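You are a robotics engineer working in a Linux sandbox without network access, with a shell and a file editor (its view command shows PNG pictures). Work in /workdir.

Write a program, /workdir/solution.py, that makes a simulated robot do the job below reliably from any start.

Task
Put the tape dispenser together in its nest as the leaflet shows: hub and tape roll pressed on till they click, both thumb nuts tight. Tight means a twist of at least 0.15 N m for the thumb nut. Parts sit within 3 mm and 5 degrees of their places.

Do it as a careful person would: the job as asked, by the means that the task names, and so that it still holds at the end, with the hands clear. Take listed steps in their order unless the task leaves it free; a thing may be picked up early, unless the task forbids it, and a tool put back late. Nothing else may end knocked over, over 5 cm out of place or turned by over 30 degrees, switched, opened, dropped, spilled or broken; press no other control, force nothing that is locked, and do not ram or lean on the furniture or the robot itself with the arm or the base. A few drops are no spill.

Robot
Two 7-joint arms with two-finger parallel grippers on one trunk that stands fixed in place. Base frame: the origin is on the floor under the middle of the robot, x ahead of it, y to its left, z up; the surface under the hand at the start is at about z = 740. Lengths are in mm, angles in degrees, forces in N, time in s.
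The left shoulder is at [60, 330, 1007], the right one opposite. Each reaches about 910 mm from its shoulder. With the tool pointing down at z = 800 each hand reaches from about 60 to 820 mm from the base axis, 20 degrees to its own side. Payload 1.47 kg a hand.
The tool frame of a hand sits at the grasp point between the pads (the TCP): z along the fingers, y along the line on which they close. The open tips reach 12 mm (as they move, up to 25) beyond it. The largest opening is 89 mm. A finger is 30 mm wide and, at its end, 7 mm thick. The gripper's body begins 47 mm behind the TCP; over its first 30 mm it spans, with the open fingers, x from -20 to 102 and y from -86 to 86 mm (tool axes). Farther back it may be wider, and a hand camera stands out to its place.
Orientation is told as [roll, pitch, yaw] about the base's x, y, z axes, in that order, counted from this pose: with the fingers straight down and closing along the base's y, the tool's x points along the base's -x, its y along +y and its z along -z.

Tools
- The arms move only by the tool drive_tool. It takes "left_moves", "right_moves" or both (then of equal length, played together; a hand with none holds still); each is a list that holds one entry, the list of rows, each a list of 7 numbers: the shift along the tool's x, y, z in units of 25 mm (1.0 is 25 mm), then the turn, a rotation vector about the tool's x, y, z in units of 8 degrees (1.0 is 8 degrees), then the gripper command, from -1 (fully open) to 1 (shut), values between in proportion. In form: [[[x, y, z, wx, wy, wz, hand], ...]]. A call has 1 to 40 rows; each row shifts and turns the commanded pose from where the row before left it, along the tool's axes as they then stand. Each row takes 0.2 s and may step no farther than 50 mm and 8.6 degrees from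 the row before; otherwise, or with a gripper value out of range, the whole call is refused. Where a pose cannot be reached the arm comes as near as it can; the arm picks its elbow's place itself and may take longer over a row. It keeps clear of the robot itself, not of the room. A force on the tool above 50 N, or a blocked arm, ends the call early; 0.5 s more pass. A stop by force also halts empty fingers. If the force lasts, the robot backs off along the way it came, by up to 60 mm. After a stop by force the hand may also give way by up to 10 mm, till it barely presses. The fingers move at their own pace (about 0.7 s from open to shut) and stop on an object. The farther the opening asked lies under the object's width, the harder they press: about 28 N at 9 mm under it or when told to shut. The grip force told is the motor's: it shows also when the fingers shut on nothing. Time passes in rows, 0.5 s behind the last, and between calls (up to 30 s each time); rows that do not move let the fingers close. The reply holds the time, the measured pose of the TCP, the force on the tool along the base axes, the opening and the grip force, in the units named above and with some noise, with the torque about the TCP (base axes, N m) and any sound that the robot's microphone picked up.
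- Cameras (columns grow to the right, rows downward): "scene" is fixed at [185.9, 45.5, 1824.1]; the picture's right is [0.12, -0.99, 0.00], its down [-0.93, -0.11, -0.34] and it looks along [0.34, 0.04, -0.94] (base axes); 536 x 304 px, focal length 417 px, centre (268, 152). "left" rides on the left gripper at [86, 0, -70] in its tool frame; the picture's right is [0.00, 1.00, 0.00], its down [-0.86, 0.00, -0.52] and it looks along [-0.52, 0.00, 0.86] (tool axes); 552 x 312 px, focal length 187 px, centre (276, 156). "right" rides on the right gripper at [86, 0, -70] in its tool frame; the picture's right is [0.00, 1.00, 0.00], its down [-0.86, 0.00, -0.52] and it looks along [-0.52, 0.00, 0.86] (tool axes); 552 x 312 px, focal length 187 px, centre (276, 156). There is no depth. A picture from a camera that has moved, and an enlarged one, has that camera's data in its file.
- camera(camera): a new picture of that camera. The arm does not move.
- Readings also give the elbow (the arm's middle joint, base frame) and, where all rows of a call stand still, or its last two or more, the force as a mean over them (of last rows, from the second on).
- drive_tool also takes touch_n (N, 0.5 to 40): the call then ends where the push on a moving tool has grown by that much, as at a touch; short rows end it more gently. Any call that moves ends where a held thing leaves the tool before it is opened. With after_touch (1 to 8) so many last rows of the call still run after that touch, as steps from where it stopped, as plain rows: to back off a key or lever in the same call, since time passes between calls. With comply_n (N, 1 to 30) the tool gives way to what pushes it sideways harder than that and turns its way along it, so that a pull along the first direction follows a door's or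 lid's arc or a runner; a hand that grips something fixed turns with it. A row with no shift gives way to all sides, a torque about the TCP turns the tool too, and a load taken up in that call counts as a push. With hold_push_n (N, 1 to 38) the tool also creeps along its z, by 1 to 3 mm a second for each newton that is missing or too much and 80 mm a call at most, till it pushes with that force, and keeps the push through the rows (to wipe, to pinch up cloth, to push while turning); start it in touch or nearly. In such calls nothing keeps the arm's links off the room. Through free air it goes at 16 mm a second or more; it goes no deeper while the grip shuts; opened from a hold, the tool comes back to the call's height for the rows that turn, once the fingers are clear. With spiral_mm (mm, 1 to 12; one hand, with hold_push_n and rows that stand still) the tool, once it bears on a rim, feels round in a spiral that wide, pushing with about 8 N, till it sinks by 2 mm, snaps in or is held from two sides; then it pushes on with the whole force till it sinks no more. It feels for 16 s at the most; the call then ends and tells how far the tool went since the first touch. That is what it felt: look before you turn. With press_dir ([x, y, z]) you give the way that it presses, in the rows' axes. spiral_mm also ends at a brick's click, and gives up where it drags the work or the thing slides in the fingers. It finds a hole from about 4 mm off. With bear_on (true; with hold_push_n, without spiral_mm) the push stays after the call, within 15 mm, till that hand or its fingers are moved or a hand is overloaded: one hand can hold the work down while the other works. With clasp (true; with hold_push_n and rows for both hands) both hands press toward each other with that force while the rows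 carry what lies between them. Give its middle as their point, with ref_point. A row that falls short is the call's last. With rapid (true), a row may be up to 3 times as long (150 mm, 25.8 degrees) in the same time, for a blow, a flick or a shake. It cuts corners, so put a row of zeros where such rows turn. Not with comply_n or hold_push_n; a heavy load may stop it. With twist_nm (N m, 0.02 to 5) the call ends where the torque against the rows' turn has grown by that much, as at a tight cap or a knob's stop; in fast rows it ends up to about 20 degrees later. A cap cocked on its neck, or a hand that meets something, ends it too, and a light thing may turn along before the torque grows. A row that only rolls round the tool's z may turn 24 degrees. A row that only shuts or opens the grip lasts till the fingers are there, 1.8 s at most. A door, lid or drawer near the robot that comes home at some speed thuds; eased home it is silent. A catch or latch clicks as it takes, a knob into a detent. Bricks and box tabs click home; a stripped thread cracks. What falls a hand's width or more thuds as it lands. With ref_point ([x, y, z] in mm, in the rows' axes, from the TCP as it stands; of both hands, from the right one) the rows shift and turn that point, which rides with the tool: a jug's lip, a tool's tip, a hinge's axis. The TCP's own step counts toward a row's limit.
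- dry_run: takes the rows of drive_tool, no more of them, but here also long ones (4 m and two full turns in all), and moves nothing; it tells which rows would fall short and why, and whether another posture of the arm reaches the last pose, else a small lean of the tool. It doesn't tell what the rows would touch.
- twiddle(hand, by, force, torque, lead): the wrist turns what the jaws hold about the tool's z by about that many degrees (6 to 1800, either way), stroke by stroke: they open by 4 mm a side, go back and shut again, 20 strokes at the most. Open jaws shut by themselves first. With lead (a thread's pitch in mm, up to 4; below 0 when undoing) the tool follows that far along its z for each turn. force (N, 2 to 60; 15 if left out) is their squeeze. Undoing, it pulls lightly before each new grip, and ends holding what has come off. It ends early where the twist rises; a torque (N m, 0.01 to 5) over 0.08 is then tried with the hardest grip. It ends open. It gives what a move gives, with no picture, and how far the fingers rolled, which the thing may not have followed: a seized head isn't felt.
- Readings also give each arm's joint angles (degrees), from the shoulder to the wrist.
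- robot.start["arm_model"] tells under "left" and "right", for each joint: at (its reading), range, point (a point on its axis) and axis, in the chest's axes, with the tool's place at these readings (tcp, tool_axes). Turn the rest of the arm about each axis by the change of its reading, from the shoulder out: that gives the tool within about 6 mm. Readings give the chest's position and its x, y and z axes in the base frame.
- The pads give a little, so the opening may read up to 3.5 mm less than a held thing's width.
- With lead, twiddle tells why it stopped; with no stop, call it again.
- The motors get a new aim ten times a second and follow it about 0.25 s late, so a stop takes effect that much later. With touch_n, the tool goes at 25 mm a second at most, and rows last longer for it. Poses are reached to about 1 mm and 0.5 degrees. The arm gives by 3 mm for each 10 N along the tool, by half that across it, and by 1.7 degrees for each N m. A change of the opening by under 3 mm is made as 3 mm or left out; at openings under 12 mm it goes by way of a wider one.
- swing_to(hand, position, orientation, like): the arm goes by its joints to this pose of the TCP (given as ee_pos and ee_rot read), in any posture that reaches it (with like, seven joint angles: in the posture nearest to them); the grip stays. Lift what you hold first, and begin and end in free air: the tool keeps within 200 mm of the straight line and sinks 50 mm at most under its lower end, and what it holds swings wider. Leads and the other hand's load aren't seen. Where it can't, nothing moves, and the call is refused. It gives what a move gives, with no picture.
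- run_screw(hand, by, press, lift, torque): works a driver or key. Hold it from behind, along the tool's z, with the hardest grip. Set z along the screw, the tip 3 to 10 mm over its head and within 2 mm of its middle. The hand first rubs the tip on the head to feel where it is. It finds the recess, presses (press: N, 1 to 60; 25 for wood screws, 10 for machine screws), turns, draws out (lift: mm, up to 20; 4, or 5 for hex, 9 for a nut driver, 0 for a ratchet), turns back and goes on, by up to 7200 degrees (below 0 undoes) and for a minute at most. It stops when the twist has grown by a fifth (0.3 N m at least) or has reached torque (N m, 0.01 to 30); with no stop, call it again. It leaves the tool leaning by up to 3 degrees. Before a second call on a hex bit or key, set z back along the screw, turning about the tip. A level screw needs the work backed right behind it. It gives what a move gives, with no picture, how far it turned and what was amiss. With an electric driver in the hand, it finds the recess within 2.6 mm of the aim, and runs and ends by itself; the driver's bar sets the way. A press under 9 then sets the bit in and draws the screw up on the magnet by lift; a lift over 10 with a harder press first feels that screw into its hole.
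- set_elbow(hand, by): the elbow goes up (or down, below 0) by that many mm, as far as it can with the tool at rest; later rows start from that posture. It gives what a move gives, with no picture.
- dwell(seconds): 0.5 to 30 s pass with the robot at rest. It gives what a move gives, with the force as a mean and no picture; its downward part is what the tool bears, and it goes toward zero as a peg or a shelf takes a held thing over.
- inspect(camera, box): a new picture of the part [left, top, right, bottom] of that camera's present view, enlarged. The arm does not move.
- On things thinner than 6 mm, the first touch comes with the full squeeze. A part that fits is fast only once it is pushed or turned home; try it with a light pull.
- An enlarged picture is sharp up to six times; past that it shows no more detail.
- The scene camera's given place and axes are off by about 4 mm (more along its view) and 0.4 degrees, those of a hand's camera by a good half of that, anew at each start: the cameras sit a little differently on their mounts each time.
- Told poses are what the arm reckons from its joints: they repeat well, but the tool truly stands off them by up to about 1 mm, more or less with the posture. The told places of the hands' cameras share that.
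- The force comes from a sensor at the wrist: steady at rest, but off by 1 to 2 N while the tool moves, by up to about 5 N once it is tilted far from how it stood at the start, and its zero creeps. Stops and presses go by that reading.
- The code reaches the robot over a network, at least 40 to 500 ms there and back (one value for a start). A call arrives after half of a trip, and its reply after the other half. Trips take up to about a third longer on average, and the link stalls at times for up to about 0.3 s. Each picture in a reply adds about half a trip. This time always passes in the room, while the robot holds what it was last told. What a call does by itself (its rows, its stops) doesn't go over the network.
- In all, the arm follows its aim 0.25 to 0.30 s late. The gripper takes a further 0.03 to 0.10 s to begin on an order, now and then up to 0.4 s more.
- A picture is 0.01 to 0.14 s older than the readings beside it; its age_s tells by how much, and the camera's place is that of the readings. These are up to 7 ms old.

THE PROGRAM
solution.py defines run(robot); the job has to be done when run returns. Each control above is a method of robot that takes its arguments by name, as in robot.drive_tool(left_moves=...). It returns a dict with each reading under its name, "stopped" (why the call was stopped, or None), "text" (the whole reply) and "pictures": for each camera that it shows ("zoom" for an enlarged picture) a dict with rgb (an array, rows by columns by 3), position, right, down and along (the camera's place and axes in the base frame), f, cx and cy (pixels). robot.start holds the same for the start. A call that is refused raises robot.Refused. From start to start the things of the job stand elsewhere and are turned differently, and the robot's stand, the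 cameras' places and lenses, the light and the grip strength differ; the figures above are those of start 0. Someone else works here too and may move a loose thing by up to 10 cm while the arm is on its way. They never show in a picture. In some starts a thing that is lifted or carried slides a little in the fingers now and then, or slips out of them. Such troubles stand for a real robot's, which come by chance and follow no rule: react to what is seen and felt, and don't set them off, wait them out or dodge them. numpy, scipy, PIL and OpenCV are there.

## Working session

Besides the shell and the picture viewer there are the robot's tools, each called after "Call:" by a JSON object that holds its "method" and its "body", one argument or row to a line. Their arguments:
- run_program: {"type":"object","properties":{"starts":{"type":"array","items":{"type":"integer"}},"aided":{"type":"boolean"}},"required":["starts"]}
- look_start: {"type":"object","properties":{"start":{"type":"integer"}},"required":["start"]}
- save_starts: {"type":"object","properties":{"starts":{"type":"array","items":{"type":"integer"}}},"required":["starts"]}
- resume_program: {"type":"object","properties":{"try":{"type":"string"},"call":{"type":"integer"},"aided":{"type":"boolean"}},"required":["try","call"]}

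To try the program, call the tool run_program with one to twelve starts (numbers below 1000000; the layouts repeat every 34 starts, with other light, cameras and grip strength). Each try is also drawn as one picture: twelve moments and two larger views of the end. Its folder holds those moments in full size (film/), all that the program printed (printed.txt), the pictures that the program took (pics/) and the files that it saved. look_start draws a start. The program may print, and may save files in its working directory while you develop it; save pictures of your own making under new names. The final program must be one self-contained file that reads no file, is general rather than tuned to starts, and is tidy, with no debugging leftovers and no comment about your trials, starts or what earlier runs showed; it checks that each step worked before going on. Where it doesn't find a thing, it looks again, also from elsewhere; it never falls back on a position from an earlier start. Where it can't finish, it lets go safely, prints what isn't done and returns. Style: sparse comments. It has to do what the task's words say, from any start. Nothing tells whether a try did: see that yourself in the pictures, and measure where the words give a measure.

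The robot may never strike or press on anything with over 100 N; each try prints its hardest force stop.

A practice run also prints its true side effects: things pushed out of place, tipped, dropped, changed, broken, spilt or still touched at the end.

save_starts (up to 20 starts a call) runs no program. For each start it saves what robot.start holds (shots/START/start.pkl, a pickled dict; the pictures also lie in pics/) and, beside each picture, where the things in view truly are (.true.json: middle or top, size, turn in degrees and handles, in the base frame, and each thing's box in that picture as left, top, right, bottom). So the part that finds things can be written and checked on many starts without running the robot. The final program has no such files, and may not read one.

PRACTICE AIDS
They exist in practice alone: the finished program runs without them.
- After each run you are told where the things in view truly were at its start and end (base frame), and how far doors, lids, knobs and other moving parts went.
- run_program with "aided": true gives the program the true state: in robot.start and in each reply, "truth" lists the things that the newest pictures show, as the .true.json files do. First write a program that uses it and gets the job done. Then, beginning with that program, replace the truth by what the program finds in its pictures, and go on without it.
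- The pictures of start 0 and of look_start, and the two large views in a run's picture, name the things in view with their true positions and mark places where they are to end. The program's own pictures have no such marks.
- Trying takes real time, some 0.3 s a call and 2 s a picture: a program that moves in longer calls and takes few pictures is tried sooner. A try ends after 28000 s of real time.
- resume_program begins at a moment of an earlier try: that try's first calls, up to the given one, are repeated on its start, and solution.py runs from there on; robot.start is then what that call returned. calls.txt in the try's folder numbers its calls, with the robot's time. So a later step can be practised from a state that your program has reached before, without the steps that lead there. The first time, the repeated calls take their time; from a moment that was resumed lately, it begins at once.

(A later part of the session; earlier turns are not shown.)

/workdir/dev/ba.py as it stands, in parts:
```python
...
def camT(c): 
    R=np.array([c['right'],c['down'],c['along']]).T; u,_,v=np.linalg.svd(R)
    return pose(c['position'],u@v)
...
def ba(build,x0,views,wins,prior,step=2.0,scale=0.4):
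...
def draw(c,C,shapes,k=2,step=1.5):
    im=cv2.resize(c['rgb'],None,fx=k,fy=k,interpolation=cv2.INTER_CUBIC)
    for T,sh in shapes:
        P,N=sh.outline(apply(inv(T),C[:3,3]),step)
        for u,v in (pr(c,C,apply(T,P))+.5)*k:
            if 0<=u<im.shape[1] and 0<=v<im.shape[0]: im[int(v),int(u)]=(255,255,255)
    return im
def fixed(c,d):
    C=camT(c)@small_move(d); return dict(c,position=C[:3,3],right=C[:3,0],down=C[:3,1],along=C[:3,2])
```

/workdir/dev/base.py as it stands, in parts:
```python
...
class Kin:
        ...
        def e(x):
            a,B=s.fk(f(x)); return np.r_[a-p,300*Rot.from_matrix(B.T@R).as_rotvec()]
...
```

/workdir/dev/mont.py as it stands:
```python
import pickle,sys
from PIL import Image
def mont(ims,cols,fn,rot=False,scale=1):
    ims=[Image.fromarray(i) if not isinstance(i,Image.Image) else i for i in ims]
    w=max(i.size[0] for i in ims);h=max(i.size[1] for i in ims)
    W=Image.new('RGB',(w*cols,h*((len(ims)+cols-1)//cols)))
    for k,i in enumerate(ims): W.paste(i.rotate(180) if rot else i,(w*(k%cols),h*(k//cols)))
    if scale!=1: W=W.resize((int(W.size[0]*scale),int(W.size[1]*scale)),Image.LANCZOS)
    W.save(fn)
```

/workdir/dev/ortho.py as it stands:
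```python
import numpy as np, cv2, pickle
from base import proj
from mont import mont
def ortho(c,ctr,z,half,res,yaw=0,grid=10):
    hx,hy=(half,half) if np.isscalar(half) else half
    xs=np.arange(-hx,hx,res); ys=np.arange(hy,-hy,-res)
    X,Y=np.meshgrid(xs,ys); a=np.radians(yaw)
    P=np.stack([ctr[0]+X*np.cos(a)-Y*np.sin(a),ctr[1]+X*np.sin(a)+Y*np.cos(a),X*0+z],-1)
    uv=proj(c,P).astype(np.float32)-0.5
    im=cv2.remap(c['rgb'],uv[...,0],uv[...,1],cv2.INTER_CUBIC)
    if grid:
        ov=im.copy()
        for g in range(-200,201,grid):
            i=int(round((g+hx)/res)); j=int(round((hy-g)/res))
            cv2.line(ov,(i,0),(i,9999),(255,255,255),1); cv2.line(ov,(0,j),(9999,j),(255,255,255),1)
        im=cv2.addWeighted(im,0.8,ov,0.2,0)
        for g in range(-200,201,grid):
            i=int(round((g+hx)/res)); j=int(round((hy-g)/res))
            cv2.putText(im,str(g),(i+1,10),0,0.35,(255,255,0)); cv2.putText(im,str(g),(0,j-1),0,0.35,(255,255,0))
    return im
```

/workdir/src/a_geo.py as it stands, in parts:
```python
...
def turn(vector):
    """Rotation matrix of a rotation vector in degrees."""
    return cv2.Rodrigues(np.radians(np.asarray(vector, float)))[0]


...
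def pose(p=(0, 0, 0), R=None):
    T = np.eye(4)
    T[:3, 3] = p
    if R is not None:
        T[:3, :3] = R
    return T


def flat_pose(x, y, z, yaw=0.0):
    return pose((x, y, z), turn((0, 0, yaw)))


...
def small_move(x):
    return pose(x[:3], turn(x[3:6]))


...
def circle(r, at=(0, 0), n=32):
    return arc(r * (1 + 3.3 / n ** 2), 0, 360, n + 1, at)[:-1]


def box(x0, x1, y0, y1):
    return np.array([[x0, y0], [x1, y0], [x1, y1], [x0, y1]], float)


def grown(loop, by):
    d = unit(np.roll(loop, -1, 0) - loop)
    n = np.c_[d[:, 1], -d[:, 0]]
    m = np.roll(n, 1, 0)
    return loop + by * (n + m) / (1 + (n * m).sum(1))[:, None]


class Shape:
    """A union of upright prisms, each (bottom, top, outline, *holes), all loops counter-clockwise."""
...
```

```bash
cd /workdir/dev; cat > t2.py <<'E'
from ba import *
S=pickle.load(open('../runs/006_start4/shots.pkl','rb'))
S5=pickle.load(open('../runs/005_start4/shots.pkl','rb'))
D={}
for h in ('left','right'):
    V=[s for s in S if s['name']=='nest '+h]+(S5[13:16] if h=='left' else [])
    def build(x):
        return [(flat_pose(*x[6:10]),Shape((-x[12],0,box(-x[10],x[10],-x[11],x[11]))))],[camT(c)@small_move(x[:6]) for c in V]
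    x=ba(build,[0]*6+[594,41,752,-90,99,79.5,12],V,[8,4,2,2],np.array([2,2,2,.2,.2,.2,10,10,10,.001,10,10,.01]))
    print(h,x); D[h]=x[:6]
    for c in V:
        def b2(y): return [(flat_pose(*x[6:10])@small_move(y),build(x)[0][0][1])],[camT(c)@small_move(x[:6])]
        print(ba(b2,[0]*6,[c],[2,2],np.full(6,10.)))
pickle.dump(D,open('cal4.pkl','wb'))
E
time python t2.py | paste - -
```

```text
med [0.37 0.14 0.11 0.16 0.15 0.19 0.27 0.09 0.21 0.43 0.09 0.3  0.25 0.43]	left [ -1.37   0.61  -1.45  -0.1    0.09   0.09 595.05  39.92 752.82 -90.   100.    79.97  12.  ]
med [0.13]	[ 0.14  0.4  -0.06  0.11 -0.08  0.06]
med [0.11]	[-0.12 -0.03  0.    0.19  0.02  0.02]
med [0.09]	[-0.17  0.07 -0.26 -0.12  0.02  0.04]
med [0.1]	[-0.03 -0.33 -0.28  0.13 -0.03 -0.02]
med [0.08]	[-0.08  0.09 -0.02 -0.04 -0.24  0.02]
med [0.1]	[ 0.05 -0.14 -0.02  0.22 -0.22  0.02]
med [0.1]	[-0.08  0.19  0.11  0.16 -0.24  0.08]
med [0.07]	[ 0.07  0.05 -0.   -0.07  0.08 -0.03]
med [0.09]	[-0.2  -0.14  0.16  0.2  -0.05  0.02]
med [0.08]	[ 0.13 -0.25 -0.48  0.08  0.    0.  ]
med [0.08]	[-0.09  0.01 -0.04  0.02 -0.17  0.01]
med [0.13]	[ 0.34  0.01  0.1   0.08 -0.06 -0.03]
med [0.13]	[-0.3   0.11 -0.14  0.03 -0.08  0.06]
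med [0.11]	[-0.14 -0.32 -0.3   0.14 -0.11  0.04]
med [0.12 0.09 0.13 0.13 0.28 0.13 0.26 0.1  0.11 0.1  0.09]	right [ -0.63   1.88   1.95  -0.3    0.12  -0.05 594.44  39.91 755.47 -90.    99.66  79.67  12.  ]
med [0.06]	[ 0.01 -0.15  0.1  -0.02  0.    0.06]
med [0.06]	[ 0.07  0.13 -0.04 -0.13  0.03  0.  ]
med [0.09]	[ 0.   -0.22 -0.15 -0.01 -0.04 -0.02]
med [0.06]	[-0.27  0.1   0.06 -0.13 -0.1  -0.06]
med [0.06]	[-0.1  -0.23 -0.35 -0.   -0.13 -0.02]
med [0.11]	[-0.01  0.09 -0.06 -0.03 -0.09 -0.  ]
med [0.08]	[-0.59 -0.01  0.18  0.12 -0.1  -0.05]
med [0.06]	[-0.01 -0.02 -0.08 -0.09 -0.15  0.01]
med [0.09]	[-0.07  0.12  0.02 -0.03  0.02  0.02]
med [0.07]	[ 0.07  0.16  0.2  -0.11 -0.03  0.01]
med [0.06]	[ 0.05  0.06 -0.04  0.08 -0.05  0.01]
real	0m3.661s
user	0m5.108s
sys	0m0.197s
```

```bash
cd /workdir/dev; sed -i 's/594,41,752,-90,99,79.5,12/595,40,752,-90,99.9,79.9,12/; s/10,10,10,.001,10,10,.01/10,10,.001,.001,.001,.001,.001/' t2.py; python t2.py | grep -E "left|right"; cat > t4.py <<'E'
from ba import *
from ortho import ortho
S=pickle.load(open('../runs/006_start4/shots.pkl','rb'))
S5=pickle.load(open('../runs/005_start4/shots.pkl','rb'))
D=pickle.load(open('cal4.pkl','rb'))
def get(n,h): return [fixed(s,D[h]) for s in S+S5 if s['name']==n]
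if __name__=='__main__':
    F=get('dispenser frame','left')
    mont([ortho(c,(642,376),794,(80,62),0.25,-178) for c in F[:4]]+[ortho(c,(642,376),744,(80,62),0.25,-178) for c in F[:4]],3,'a.png')
    F=get('palm cover','left'); P=get('side plate','right')
    mont([ortho(c,(587,254),790,(60,30),0.14,-156) for c in (F[0],F[4])]+[ortho(c,(681,-420),z,(60,50),0.14,-120) for c,z in ((P[0],743),(P[2],753))],2,'b.png')
E
python t4.py
```

```text
left [ -1.38   0.13  -0.55  -0.1    0.1    0.09 595.06  39.92 752.   -90.    99.9   79.9   12.  ]
right [ -0.63   0.09   4.35  -0.33   0.12  -0.05 594.44  39.9  752.   -90.    99.9   79.9   12.  ]
```

View /workdir/dev/a.png

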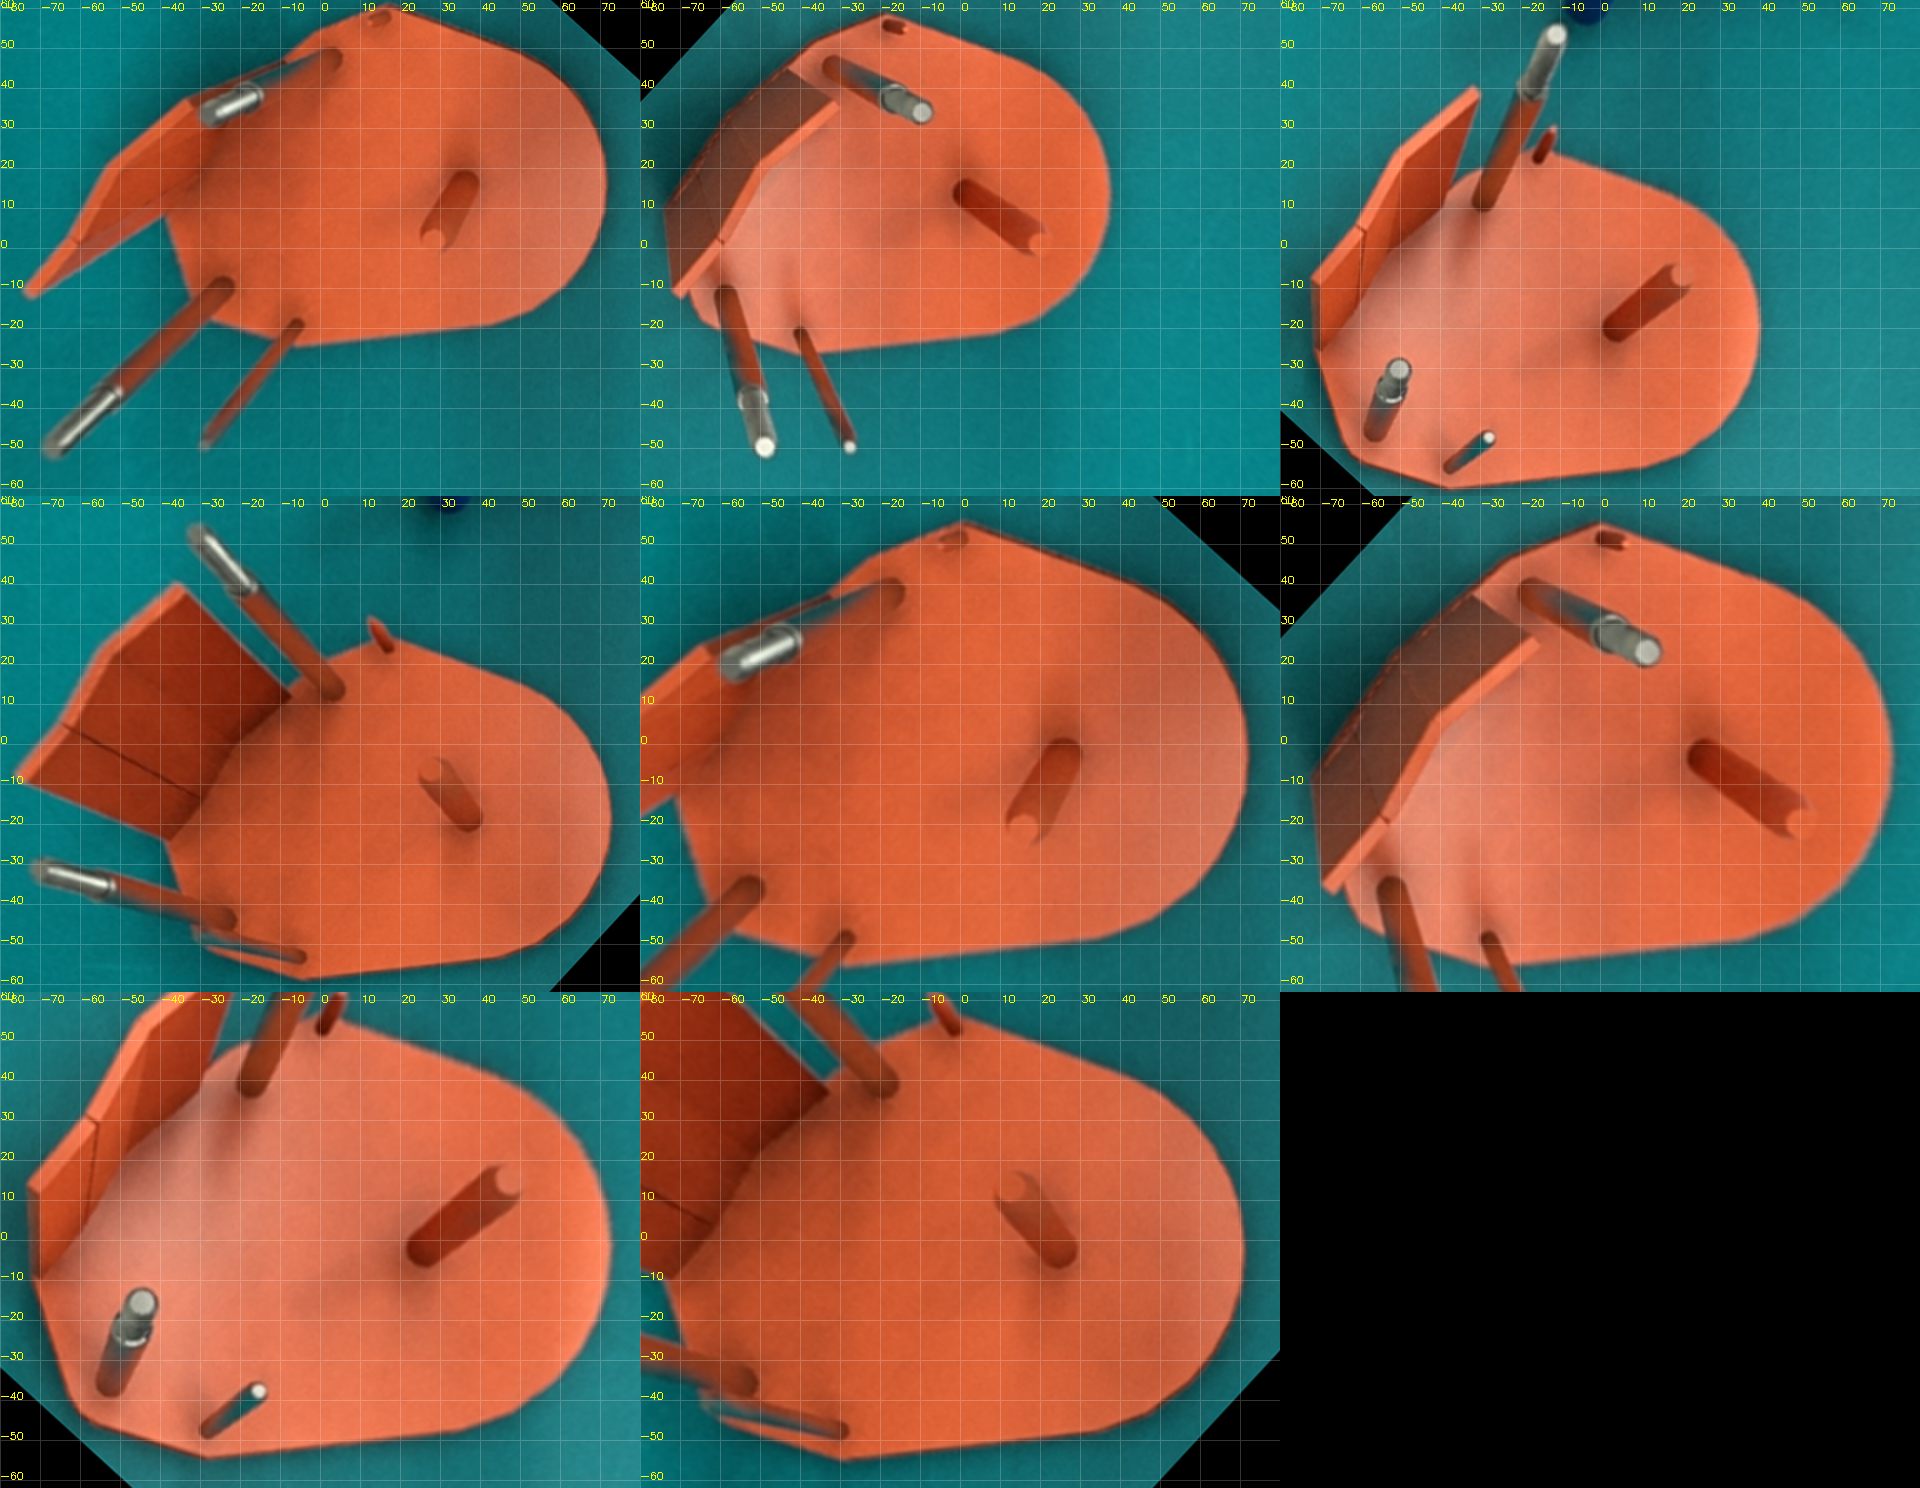

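View /workdir/dev/b.png

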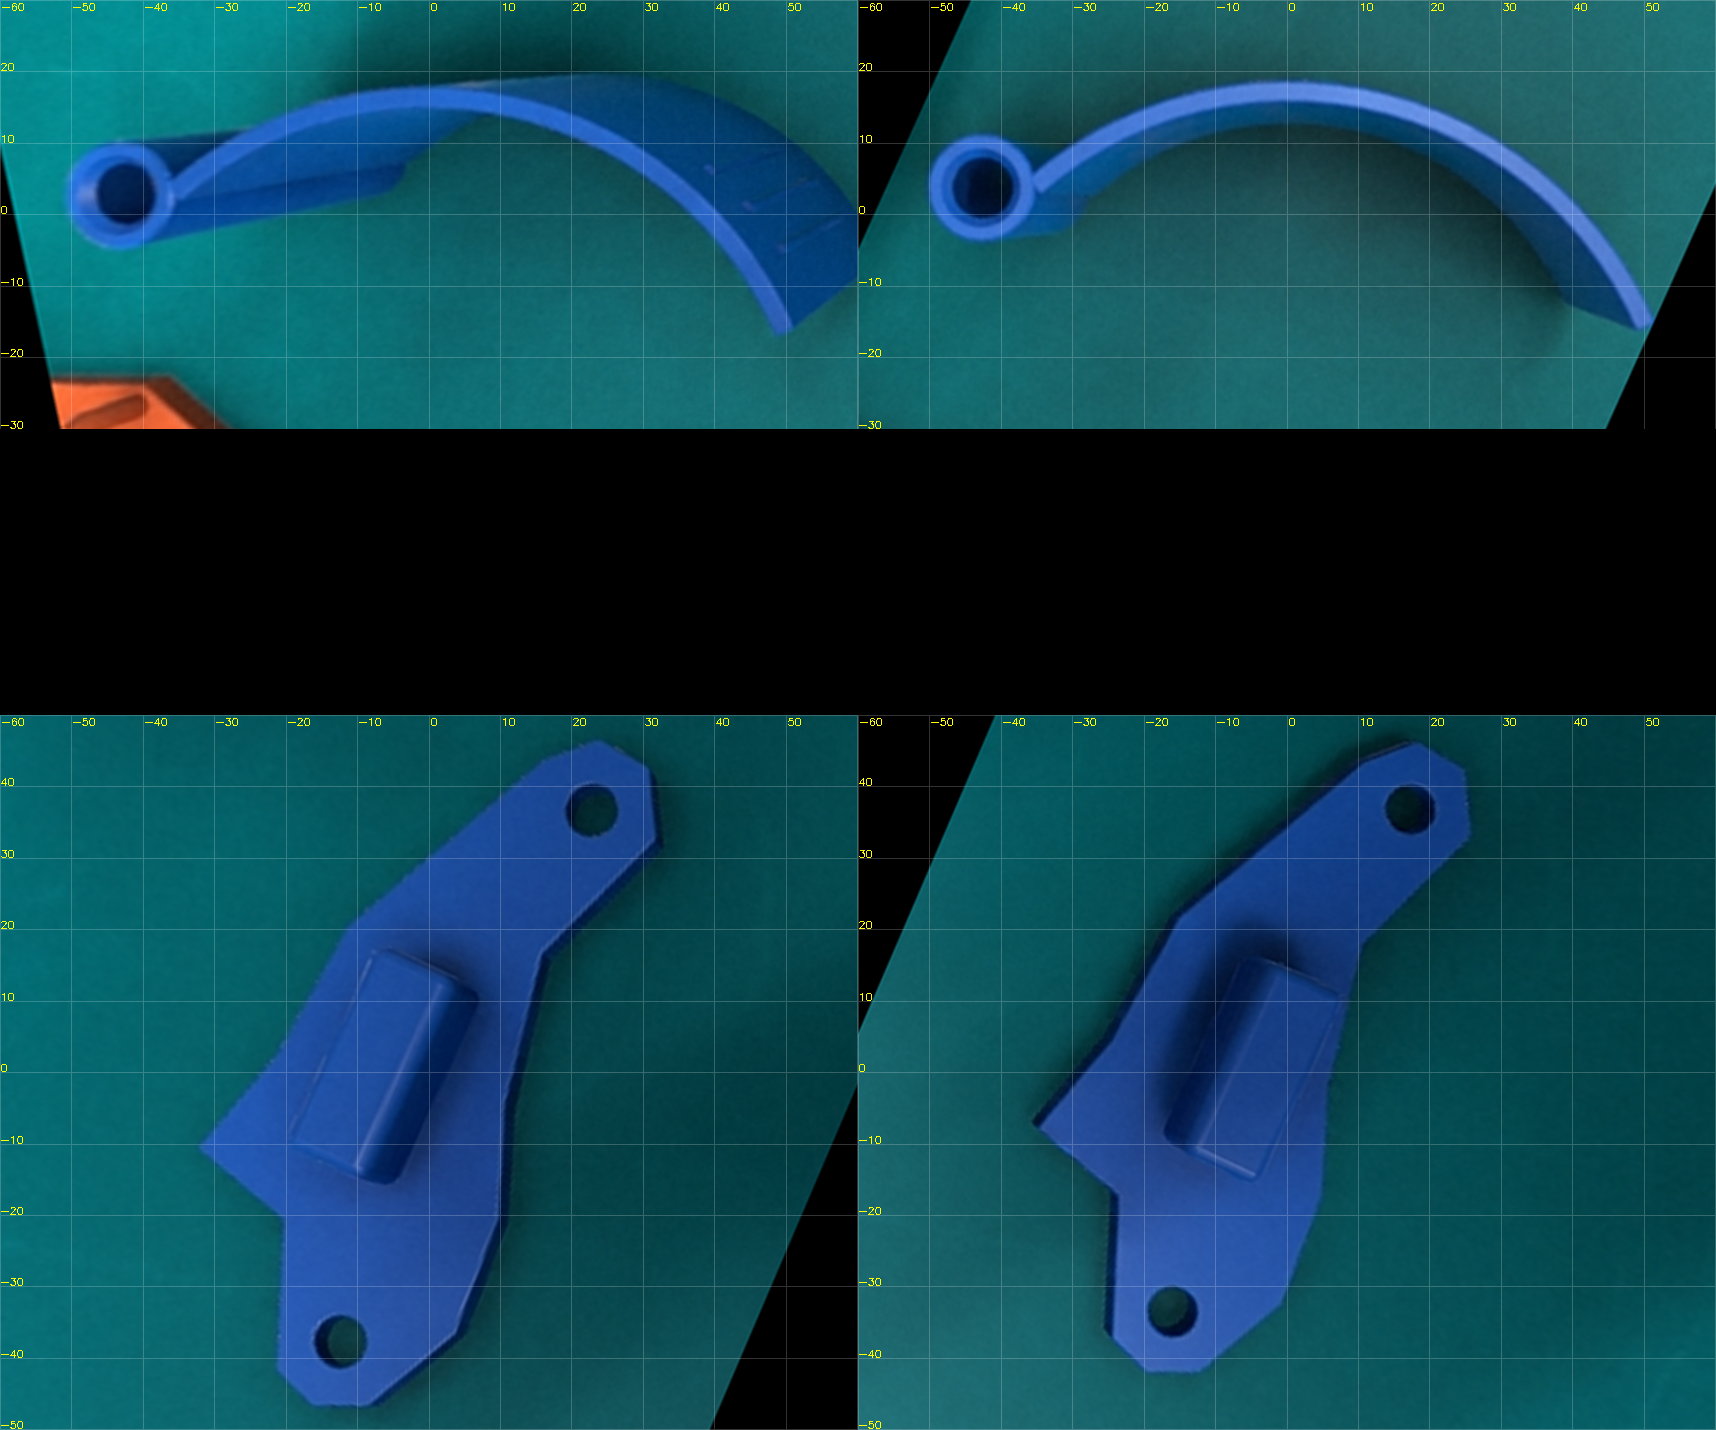

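```bash
cd /workdir/dev; cat > t5.py <<'E'
from t4 import *
def fitshape(name,V,T0,make,p0,prior=3.,wins=(5,3,2,1.5,1.5),step=1.5,vp=.3):
    keys=list(p0); sizes=[np.size(p0[k]) for k in keys]; n=sum(sizes)
    def unpack(x):
        o={};i=0
        for k,s in zip(keys,sizes): o[k]=x[i:i+s].reshape(np.shape(p0[k])); i+=s
        return o
    cache={}
    def build(x):
        key=x[:n].tobytes()
        if key not in cache: cache[key]=[(T0,s) for s in make(**unpack(x))]
        return cache[key],[pose(x[n+3*i:n+3*i+3])@C for i,C in enumerate(Cs)]
    Cs=[camT(c) for c in V]
    x0=np.r_[np.concatenate([np.ravel(p0[k]) for k in keys]),np.zeros(3*len(V))]
    x=ba(build,x0,V,wins,np.r_[np.full(n,prior),np.full(3*len(V),vp)],step)
    print(name); 
    for k,v in unpack(x).items(): print('  ',k,np.round(v,2).tolist())
    print(x[n:].reshape(-1,3).T)
    sh,cams=build(x)
    return [draw(c,C,sh) for c,C in zip(V,cams)]
if __name__=='__main__':
    def frame(o,r,t,wall,hw,A,B,pin,post,stop,hs,rs):
        out=np.vstack([o,arc(r[2],-70,58,11,r[:2])])
        return [Shape((0,t,out),(0,hw,wall)),
           Shape((t,hs[0],circle(rs[0],A,16)),(hs[0],hs[1],circle(rs[1],A,16)),(t,hs[0],circle(rs[0],B,16)),(hs[0],hs[1],circle(rs[1],B,16)),(t,pin[3],circle(pin[2],pin[:2],16))),
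           Shape((t,post[3],circle(post[2],post[:2],16)),(t,stop[3],circle(stop[2],stop[:2],16)))]
    V=get('dispenser frame','left')
    ims=fitshape('frame',V,flat_pose(642,376,740,-178),frame,dict(o=[(41,40),(0,55),(-24,46.5),(-53.5,22.5),(-72.5,-10),(-64,-41.5),(-58,-46.5),(-29.5,-55),(33,-48)],r=[24.5,-3,46.5],t=4.,
      wall=[(-70.5,-11.5),(-59.5,1.5),(-50,20),(-32,36),(-34,38),(-52.5,22),(-62,3),(-73,-9.5)],hw=55.,A=[-53.5,-36],B=[-19,38.5],pin=[-29,-48,2.3,53],post=[24.5,-3,5,35],stop=[-1,51,2,18],hs=[55,72],rs=[4,3]))
    mont([ims[i] for i in (0,1,2,3,6,7)],2,'a.png')
E
time python t5.py
```

```text
med [0.2  0.18 0.18 0.23 0.18 0.18 0.25 0.21]
frame
   o [[41.5, 40.49], [-0.54, 55.67], [-23.13, 46.68], [-51.88, 21.89], [-72.57, -8.77], [-62.5, -40.45], [-58.32, -45.74], [-29.31, -54.93], [34.27, -47.78]]
   r [25.96, -2.67, 45.69]
   t 5.72
   wall [[-69.71, -11.28], [-59.6, 1.58], [-50.0, 20.0], [-30.81, 35.8], [-33.4, 37.97], [-51.84, 21.88], [-61.63, 4.23], [-72.68, -9.05]]
   hw 57.29
   A [-52.59, -36.01]
   B [-17.73, 38.11]
   pin [-28.48, -47.95, 2.27, 54.83]
   post [25.53, -2.76, 4.86, 40.53]
   stop [-0.49, 52.53, 2.82, 16.22]
   hs [57.09, 73.36]
   rs [3.89, 1.66]
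[[ 0.32  0.26  0.19 -0.72  0.21  0.21 -0.08 -0.24]
 [-0.03 -0.05  0.44  0.2  -0.31  0.02  0.05 -0.24]
 [ 0.47 -0.08  0.08 -0.33 -0.31 -0.19 -0.24 -0.08]]
real	0m15.812s
user	0m24.133s
sys	0m0.435s
```

View /workdir/dev/a.png

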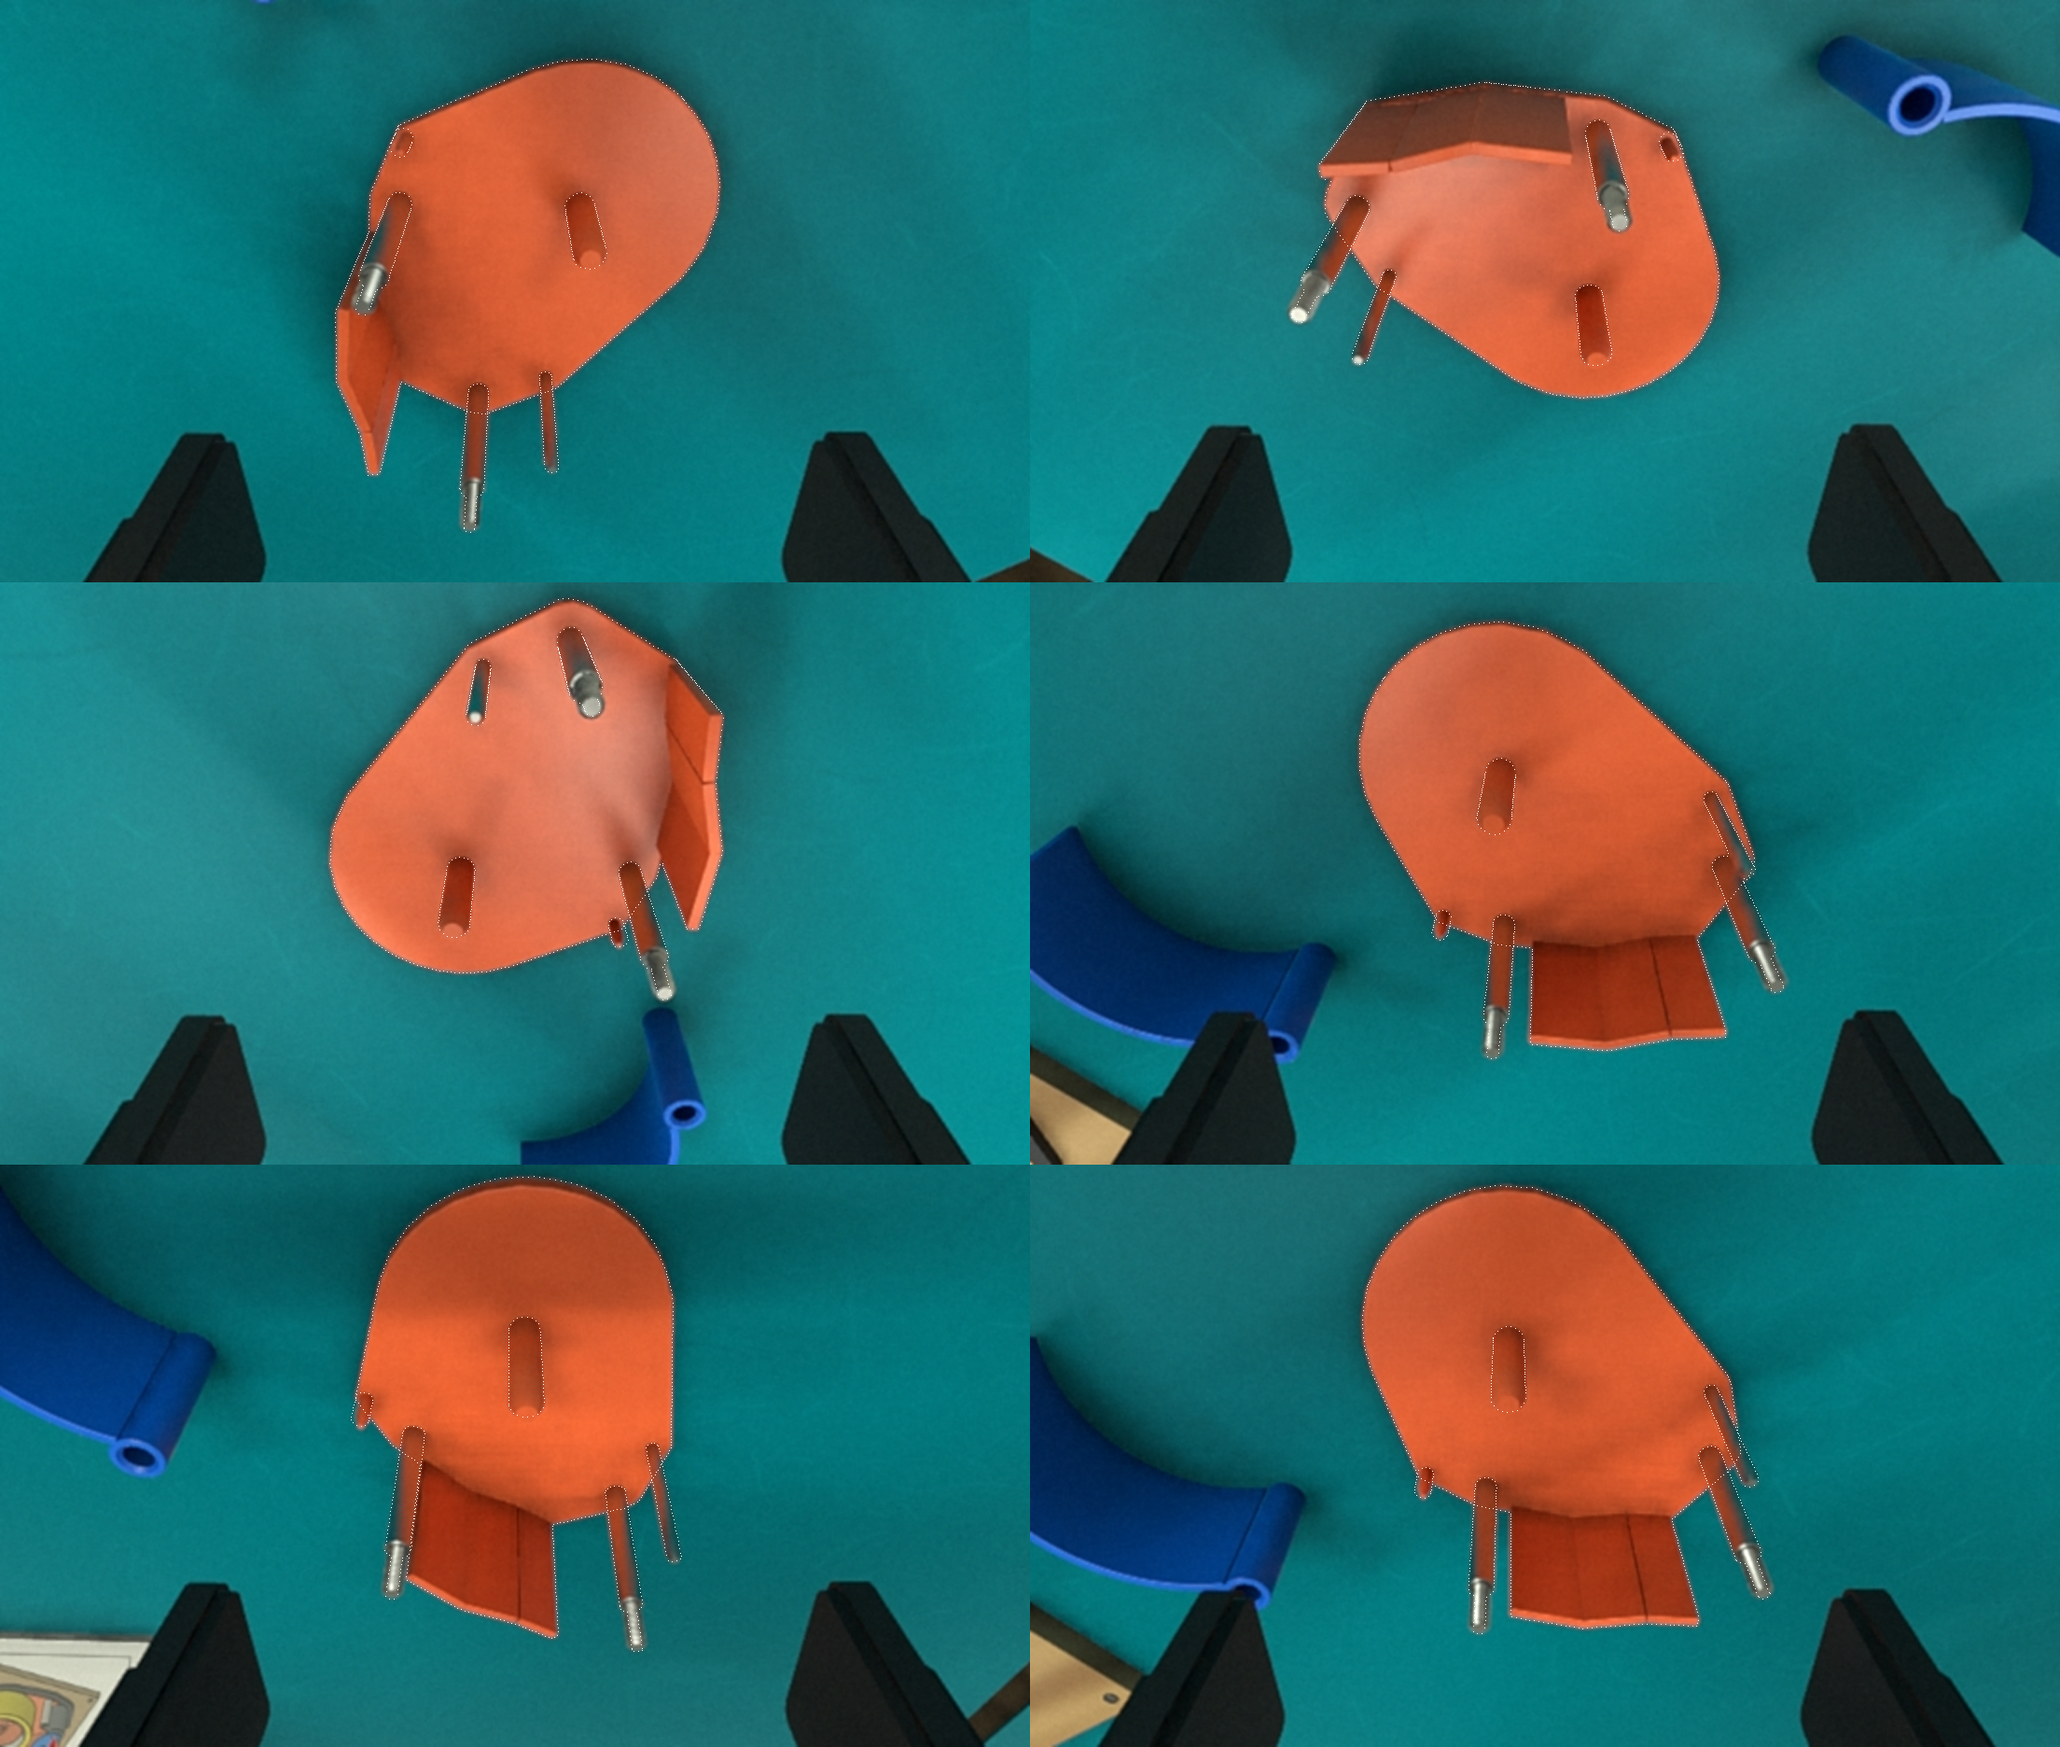

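```bash
cd /workdir/dev; cat > t6.py <<'E'
from t5 import *
I=[]
def frame(o,r,wall):
    return [Shape((0,5,np.vstack([o,arc(r,-66,58,11)])),(0,57,wall))]
T=flat_pose(642,376,740,-178)@flat_pose(25.45,-2.75,0.3,0.22)
o=np.array([[41.5, 40.49], [-0.54, 55.67], [-23.13, 46.68], [-51.88, 21.89], [-72.57, -8.77], [-62.5, -40.45], [-58.32, -45.74], [-29.31, -54.93], [34.27, -47.78]])-[25.5,-2.75]
w=np.array([[-69.71, -11.28], [-59.6, 1.58], [-50.0, 20.0], [-30.81, 35.8], [-33.4, 37.97], [-51.84, 21.88], [-61.63, 4.23], [-72.68, -9.05]])-[25.5,-2.75]
fitshape('frame',get('dispenser frame','left'),T,frame,dict(o=o,r=46.,wall=w),wins=(2,1.5))
def cover(e,c,a,h):
    return [Shape((0,50,circle(e[2],e[:2])),(0,h,np.vstack([arc(c[3],a[0],a[1],20,c[:2]),arc(c[2],a[1],a[0],20,c[:2])])))]
I+=fitshape('cover',get('palm cover','left'),flat_pose(587,254,740,-156),cover,dict(e=[-43,3,7.5],c=[0,-38,53,56],a=[24,130],h=50.),wins=(7,5,3,2,1.5))[:2]
def plate(o,t,A,B,rib,rr):
    R=turn((0,0,rib[2]))[:2,:2]
    return [Shape((0,t,o,circle(rr,A,16),circle(rr,B,16)),(0,13,box(-14,14,-5,5)@R.T+rib[:2]))]
I+=fitshape('plate',get('side plate','right'),flat_pose(681,-420,740,-120),plate,dict(o=[(-32,-10),(-20.5,-20),(-21,-41),(-16,-46.5),(-9,-46.5),(3.5,-37),(9.5,-21),(10.5,-4),(15.5,16.5),(31,32),(30.5,42),(23.5,46),(16,43),(-11,20.5),(-21,2.5)],t=4.,A=[-12.5,-37.5],B=[22.5,36.5],rib=[-6,1,66],rr=3.6),wins=(7,5,3,2,1.5))[:2]
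def hub(c,r,h):
    return [Shape((0,h[0],circle(r[0],c,48),circle(r[2],c,48)),(0,h[1],circle(r[1],c,48),circle(r[2],c,48)),(0,38,circle(r[3],c)))]
I+=fitshape('hub',get('roll hub','right'),flat_pose(417,-13,740,27),hub,dict(c=[0,0],r=[42,38,35.5,10],h=[3,37]))[:1]
def tape(c,r,h): return [Shape((0,h,circle(r[0],c,48)),),Shape((h-.1,h,circle(r[1],c,48))),Shape((h-.1,h,circle(r[2],c,48)))]
I+=fitshape('tape',get('spare tape roll','right'),flat_pose(410,-265,740,0),tape,dict(c=[0,0],r=[49.5,41,38],h=48.),wins=(2,2,1.5))[:1]
def cyl(c,r,h): return [Shape((0,h[0],circle(r[0],c)),),Shape((h[1]-.1,h[1],circle(r[1],c)))]
I+=fitshape('roller',get('rubber roller','left'),flat_pose(459,166,740,0),cyl,dict(c=[0,0],r=[14,4.3],h=[50.,48.5]),step=.7)[:1]
I+=fitshape('sleeve',get('guide sleeve','left'),flat_pose(508,119,740,0),cyl,dict(c=[0,0],r=[6.5,2.8],h=[50.,48.5]),step=.5)[:1]
I+=fitshape('nut',get('thumb nut','right')[:4],flat_pose(616,-275,740,0),cyl,dict(c=[0,0],r=[11.3,3],h=[11.,12]),step=.5)[:1]
mont(I,3,'a.png',False,.6)
out=np.vstack([o,arc(46,-66,58,11)])
def rim(c,g,h): return [Shape((0,h[0],grown(out,g[0])+c,grown(out,g[1])+c),(0,h[1],grown(out,g[0])+c,grown(out,g[0]-1)+c))]
mont(fitshape('rim',get('nest left','left')+get('nest','left')[1:],flat_pose(595.06,39.92,752,-90),rim,dict(c=[25,-2.],g=[10,1],h=[4,7]))[-4:],2,'b.png',False,.8)
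E
time python t6.py
```

```text
med [0.26 0.22 0.24 0.25 0.21 0.23 0.32 0.24]
frame
   o [[15.88, 43.2], [-26.25, 58.57], [-48.2, 49.91], [-77.43, 25.21], [-98.22, -5.47], [-88.47, -36.96], [-84.75, -42.56], [-55.09, -52.11], [8.13, -45.2]]
   r 46.09
   wall [[-95.52, -8.24], [-85.27, 4.47], [-75.5, 22.75], [-56.31, 38.72], [-59.0, 40.99], [-77.34, 24.72], [-87.22, 7.13], [-98.38, -6.03]]
[[ 0.25  0.51  0.43 -0.71  0.21  0.04  0.14 -0.19]
 [-0.23 -0.02  0.6   0.41 -0.43 -0.27  0.05 -0.07]
 [ 0.42 -0.21 -0.02 -0.24 -0.32 -0.16 -0.37 -0.1 ]]
med [0.25 0.19 0.23 0.16 0.15 0.2  0.15 0.15]
cover
   e [-43.36, 2.76, 7.35]
   c [-0.25, -38.1, 53.2, 55.98]
   a [23.45, 130.68]
   h 49.65
[[-0.16  0.19  0.04 -0.24  0.03  0.26 -0.08 -0.05]
 [-0.1   0.12  0.11  0.08  0.84 -0.35 -0.11 -0.59]
 [-0.1  -0.06 -0.19  0.06  0.08  0.12 -0.01  0.26]]
med [0.26 0.14 0.23 0.2  0.14 0.12 0.28 0.2 ]
plate
   o [[-31.93, -9.87], [-19.99, -19.85], [-20.91, -41.12], [-16.12, -46.01], [-8.27, -45.99], [3.83, -35.99], [9.8, -20.15], [10.87, -3.51], [16.08, 17.74], [32.07, 33.74], [31.11, 43.53], [24.46, 47.45], [16.5, 44.53], [-10.99, 21.17], [-21.25, 2.77]]
   t 1.38
   A [-12.14, -37.18]
   B [23.28, 37.78]
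   rib [-2.91, -0.4, 65.67]
   rr 3.92
[[-0.27  1.44  1.58  0.03 -0.6  -0.41 -1.26 -0.55]
 [-1.16 -1.18  0.57  0.8   0.16  0.25 -0.3   1.02]
 [-0.51 -0.67 -0.65 -0.51 -0.52 -0.19 -1.04 -0.88]]
med [0.3  0.29 0.25 0.24 0.16 0.26 0.39 0.27]
hub
   c [-0.77, 0.15]
   r [42.21, 36.82, 33.77, 10.11]
   h [1.93, 36.67]
[[ 0.24  0.69  0.4  -0.27 -0.04 -0.19 -0.61 -0.22]
 [-0.48  0.09  0.46  0.1  -0.32 -0.33  0.01  0.47]
 [ 0.04  0.08 -0.06 -0.28 -1.43  0.1  -0.01 -0.07]]
med [0.14 0.14 0.13 0.16 0.11 0.17 0.14 0.14]
tape
   c [0.07, -0.08]
   r [49.45, 40.82, 37.96]
   h 48.3
[[ 0.    0.07  0.11  0.16 -0.18 -0.02 -0.09 -0.06]
 [-0.09  0.05 -0.04  0.16 -0.13 -0.04  0.09 -0.01]
 [-0.21  0.13 -0.16  0.19 -0.    0.07 -0.03 -0.15]]
med [0.09 0.12 0.1  0.12 0.79 0.25 0.12 0.14]
roller
   c [-0.39, -0.09]
   r [13.98, 4.27]
   h [49.46, 48.61]
[[-0.22  0.23  0.08 -0.22  0.17  0.04  0.05 -0.12]
 [-0.21  0.04  0.29  0.23 -0.02 -0.13 -0.03 -0.17]
 [-0.25 -0.12 -0.13  0.06  0.3  -0.16 -0.25  0.07]]
med [0.32 0.2  0.24 0.28 0.71 0.18 0.24 0.32]
sleeve
   c [0.04, 0.12]
   r [6.51, 2.8]
   h [49.32, 48.26]
[[ 0.03  0.02  0.2  -0.05 -0.15  0.15 -0.04 -0.16]
 [ 0.26  0.03  0.4   0.18 -0.4   0.05 -0.27 -0.25]
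 [-0.09  0.    0.02 -0.03  0.09 -0.2   0.06  0.03]]
med [0.45 0.34 0.45 0.34]
nut
   c [-0.53, -0.36]
   r [11.66, 3.24]
   h [9.41, 10.02]
[[-0.32  0.96  0.48 -1.12]
 [-0.82 -0.62  1.05  0.4 ]
 [-0.54 -0.63 -0.68 -0.52]]
med [0.12 0.15 0.13 0.13 0.13 0.12 0.1  0.1  0.11 0.17 0.16 0.14 0.15 0.16]
rim
   c [25.07, -4.91]
   g [11.08, 0.7]
   h [3.28, 5.01]
[[-0.11 -0.    0.    0.   -0.03  0.08 -0.16 -0.    0.04  0.25 -0.01 -0.09 -0.13  0.17]
 [ 0.19 -0.19 -0.06 -0.05 -0.09  0.17  0.01  0.12 -0.15  0.04 -0.1   0.26 -0.21  0.07]
 [-0.02  0.09 -0.   -0.22 -0.22 -0.03 -0.07 -0.2   0.05  0.35 -0.32 -0.15 -0.11  0.19]]
real	0m17.389s
user	0m31.052s
sys	0m0.375s
```

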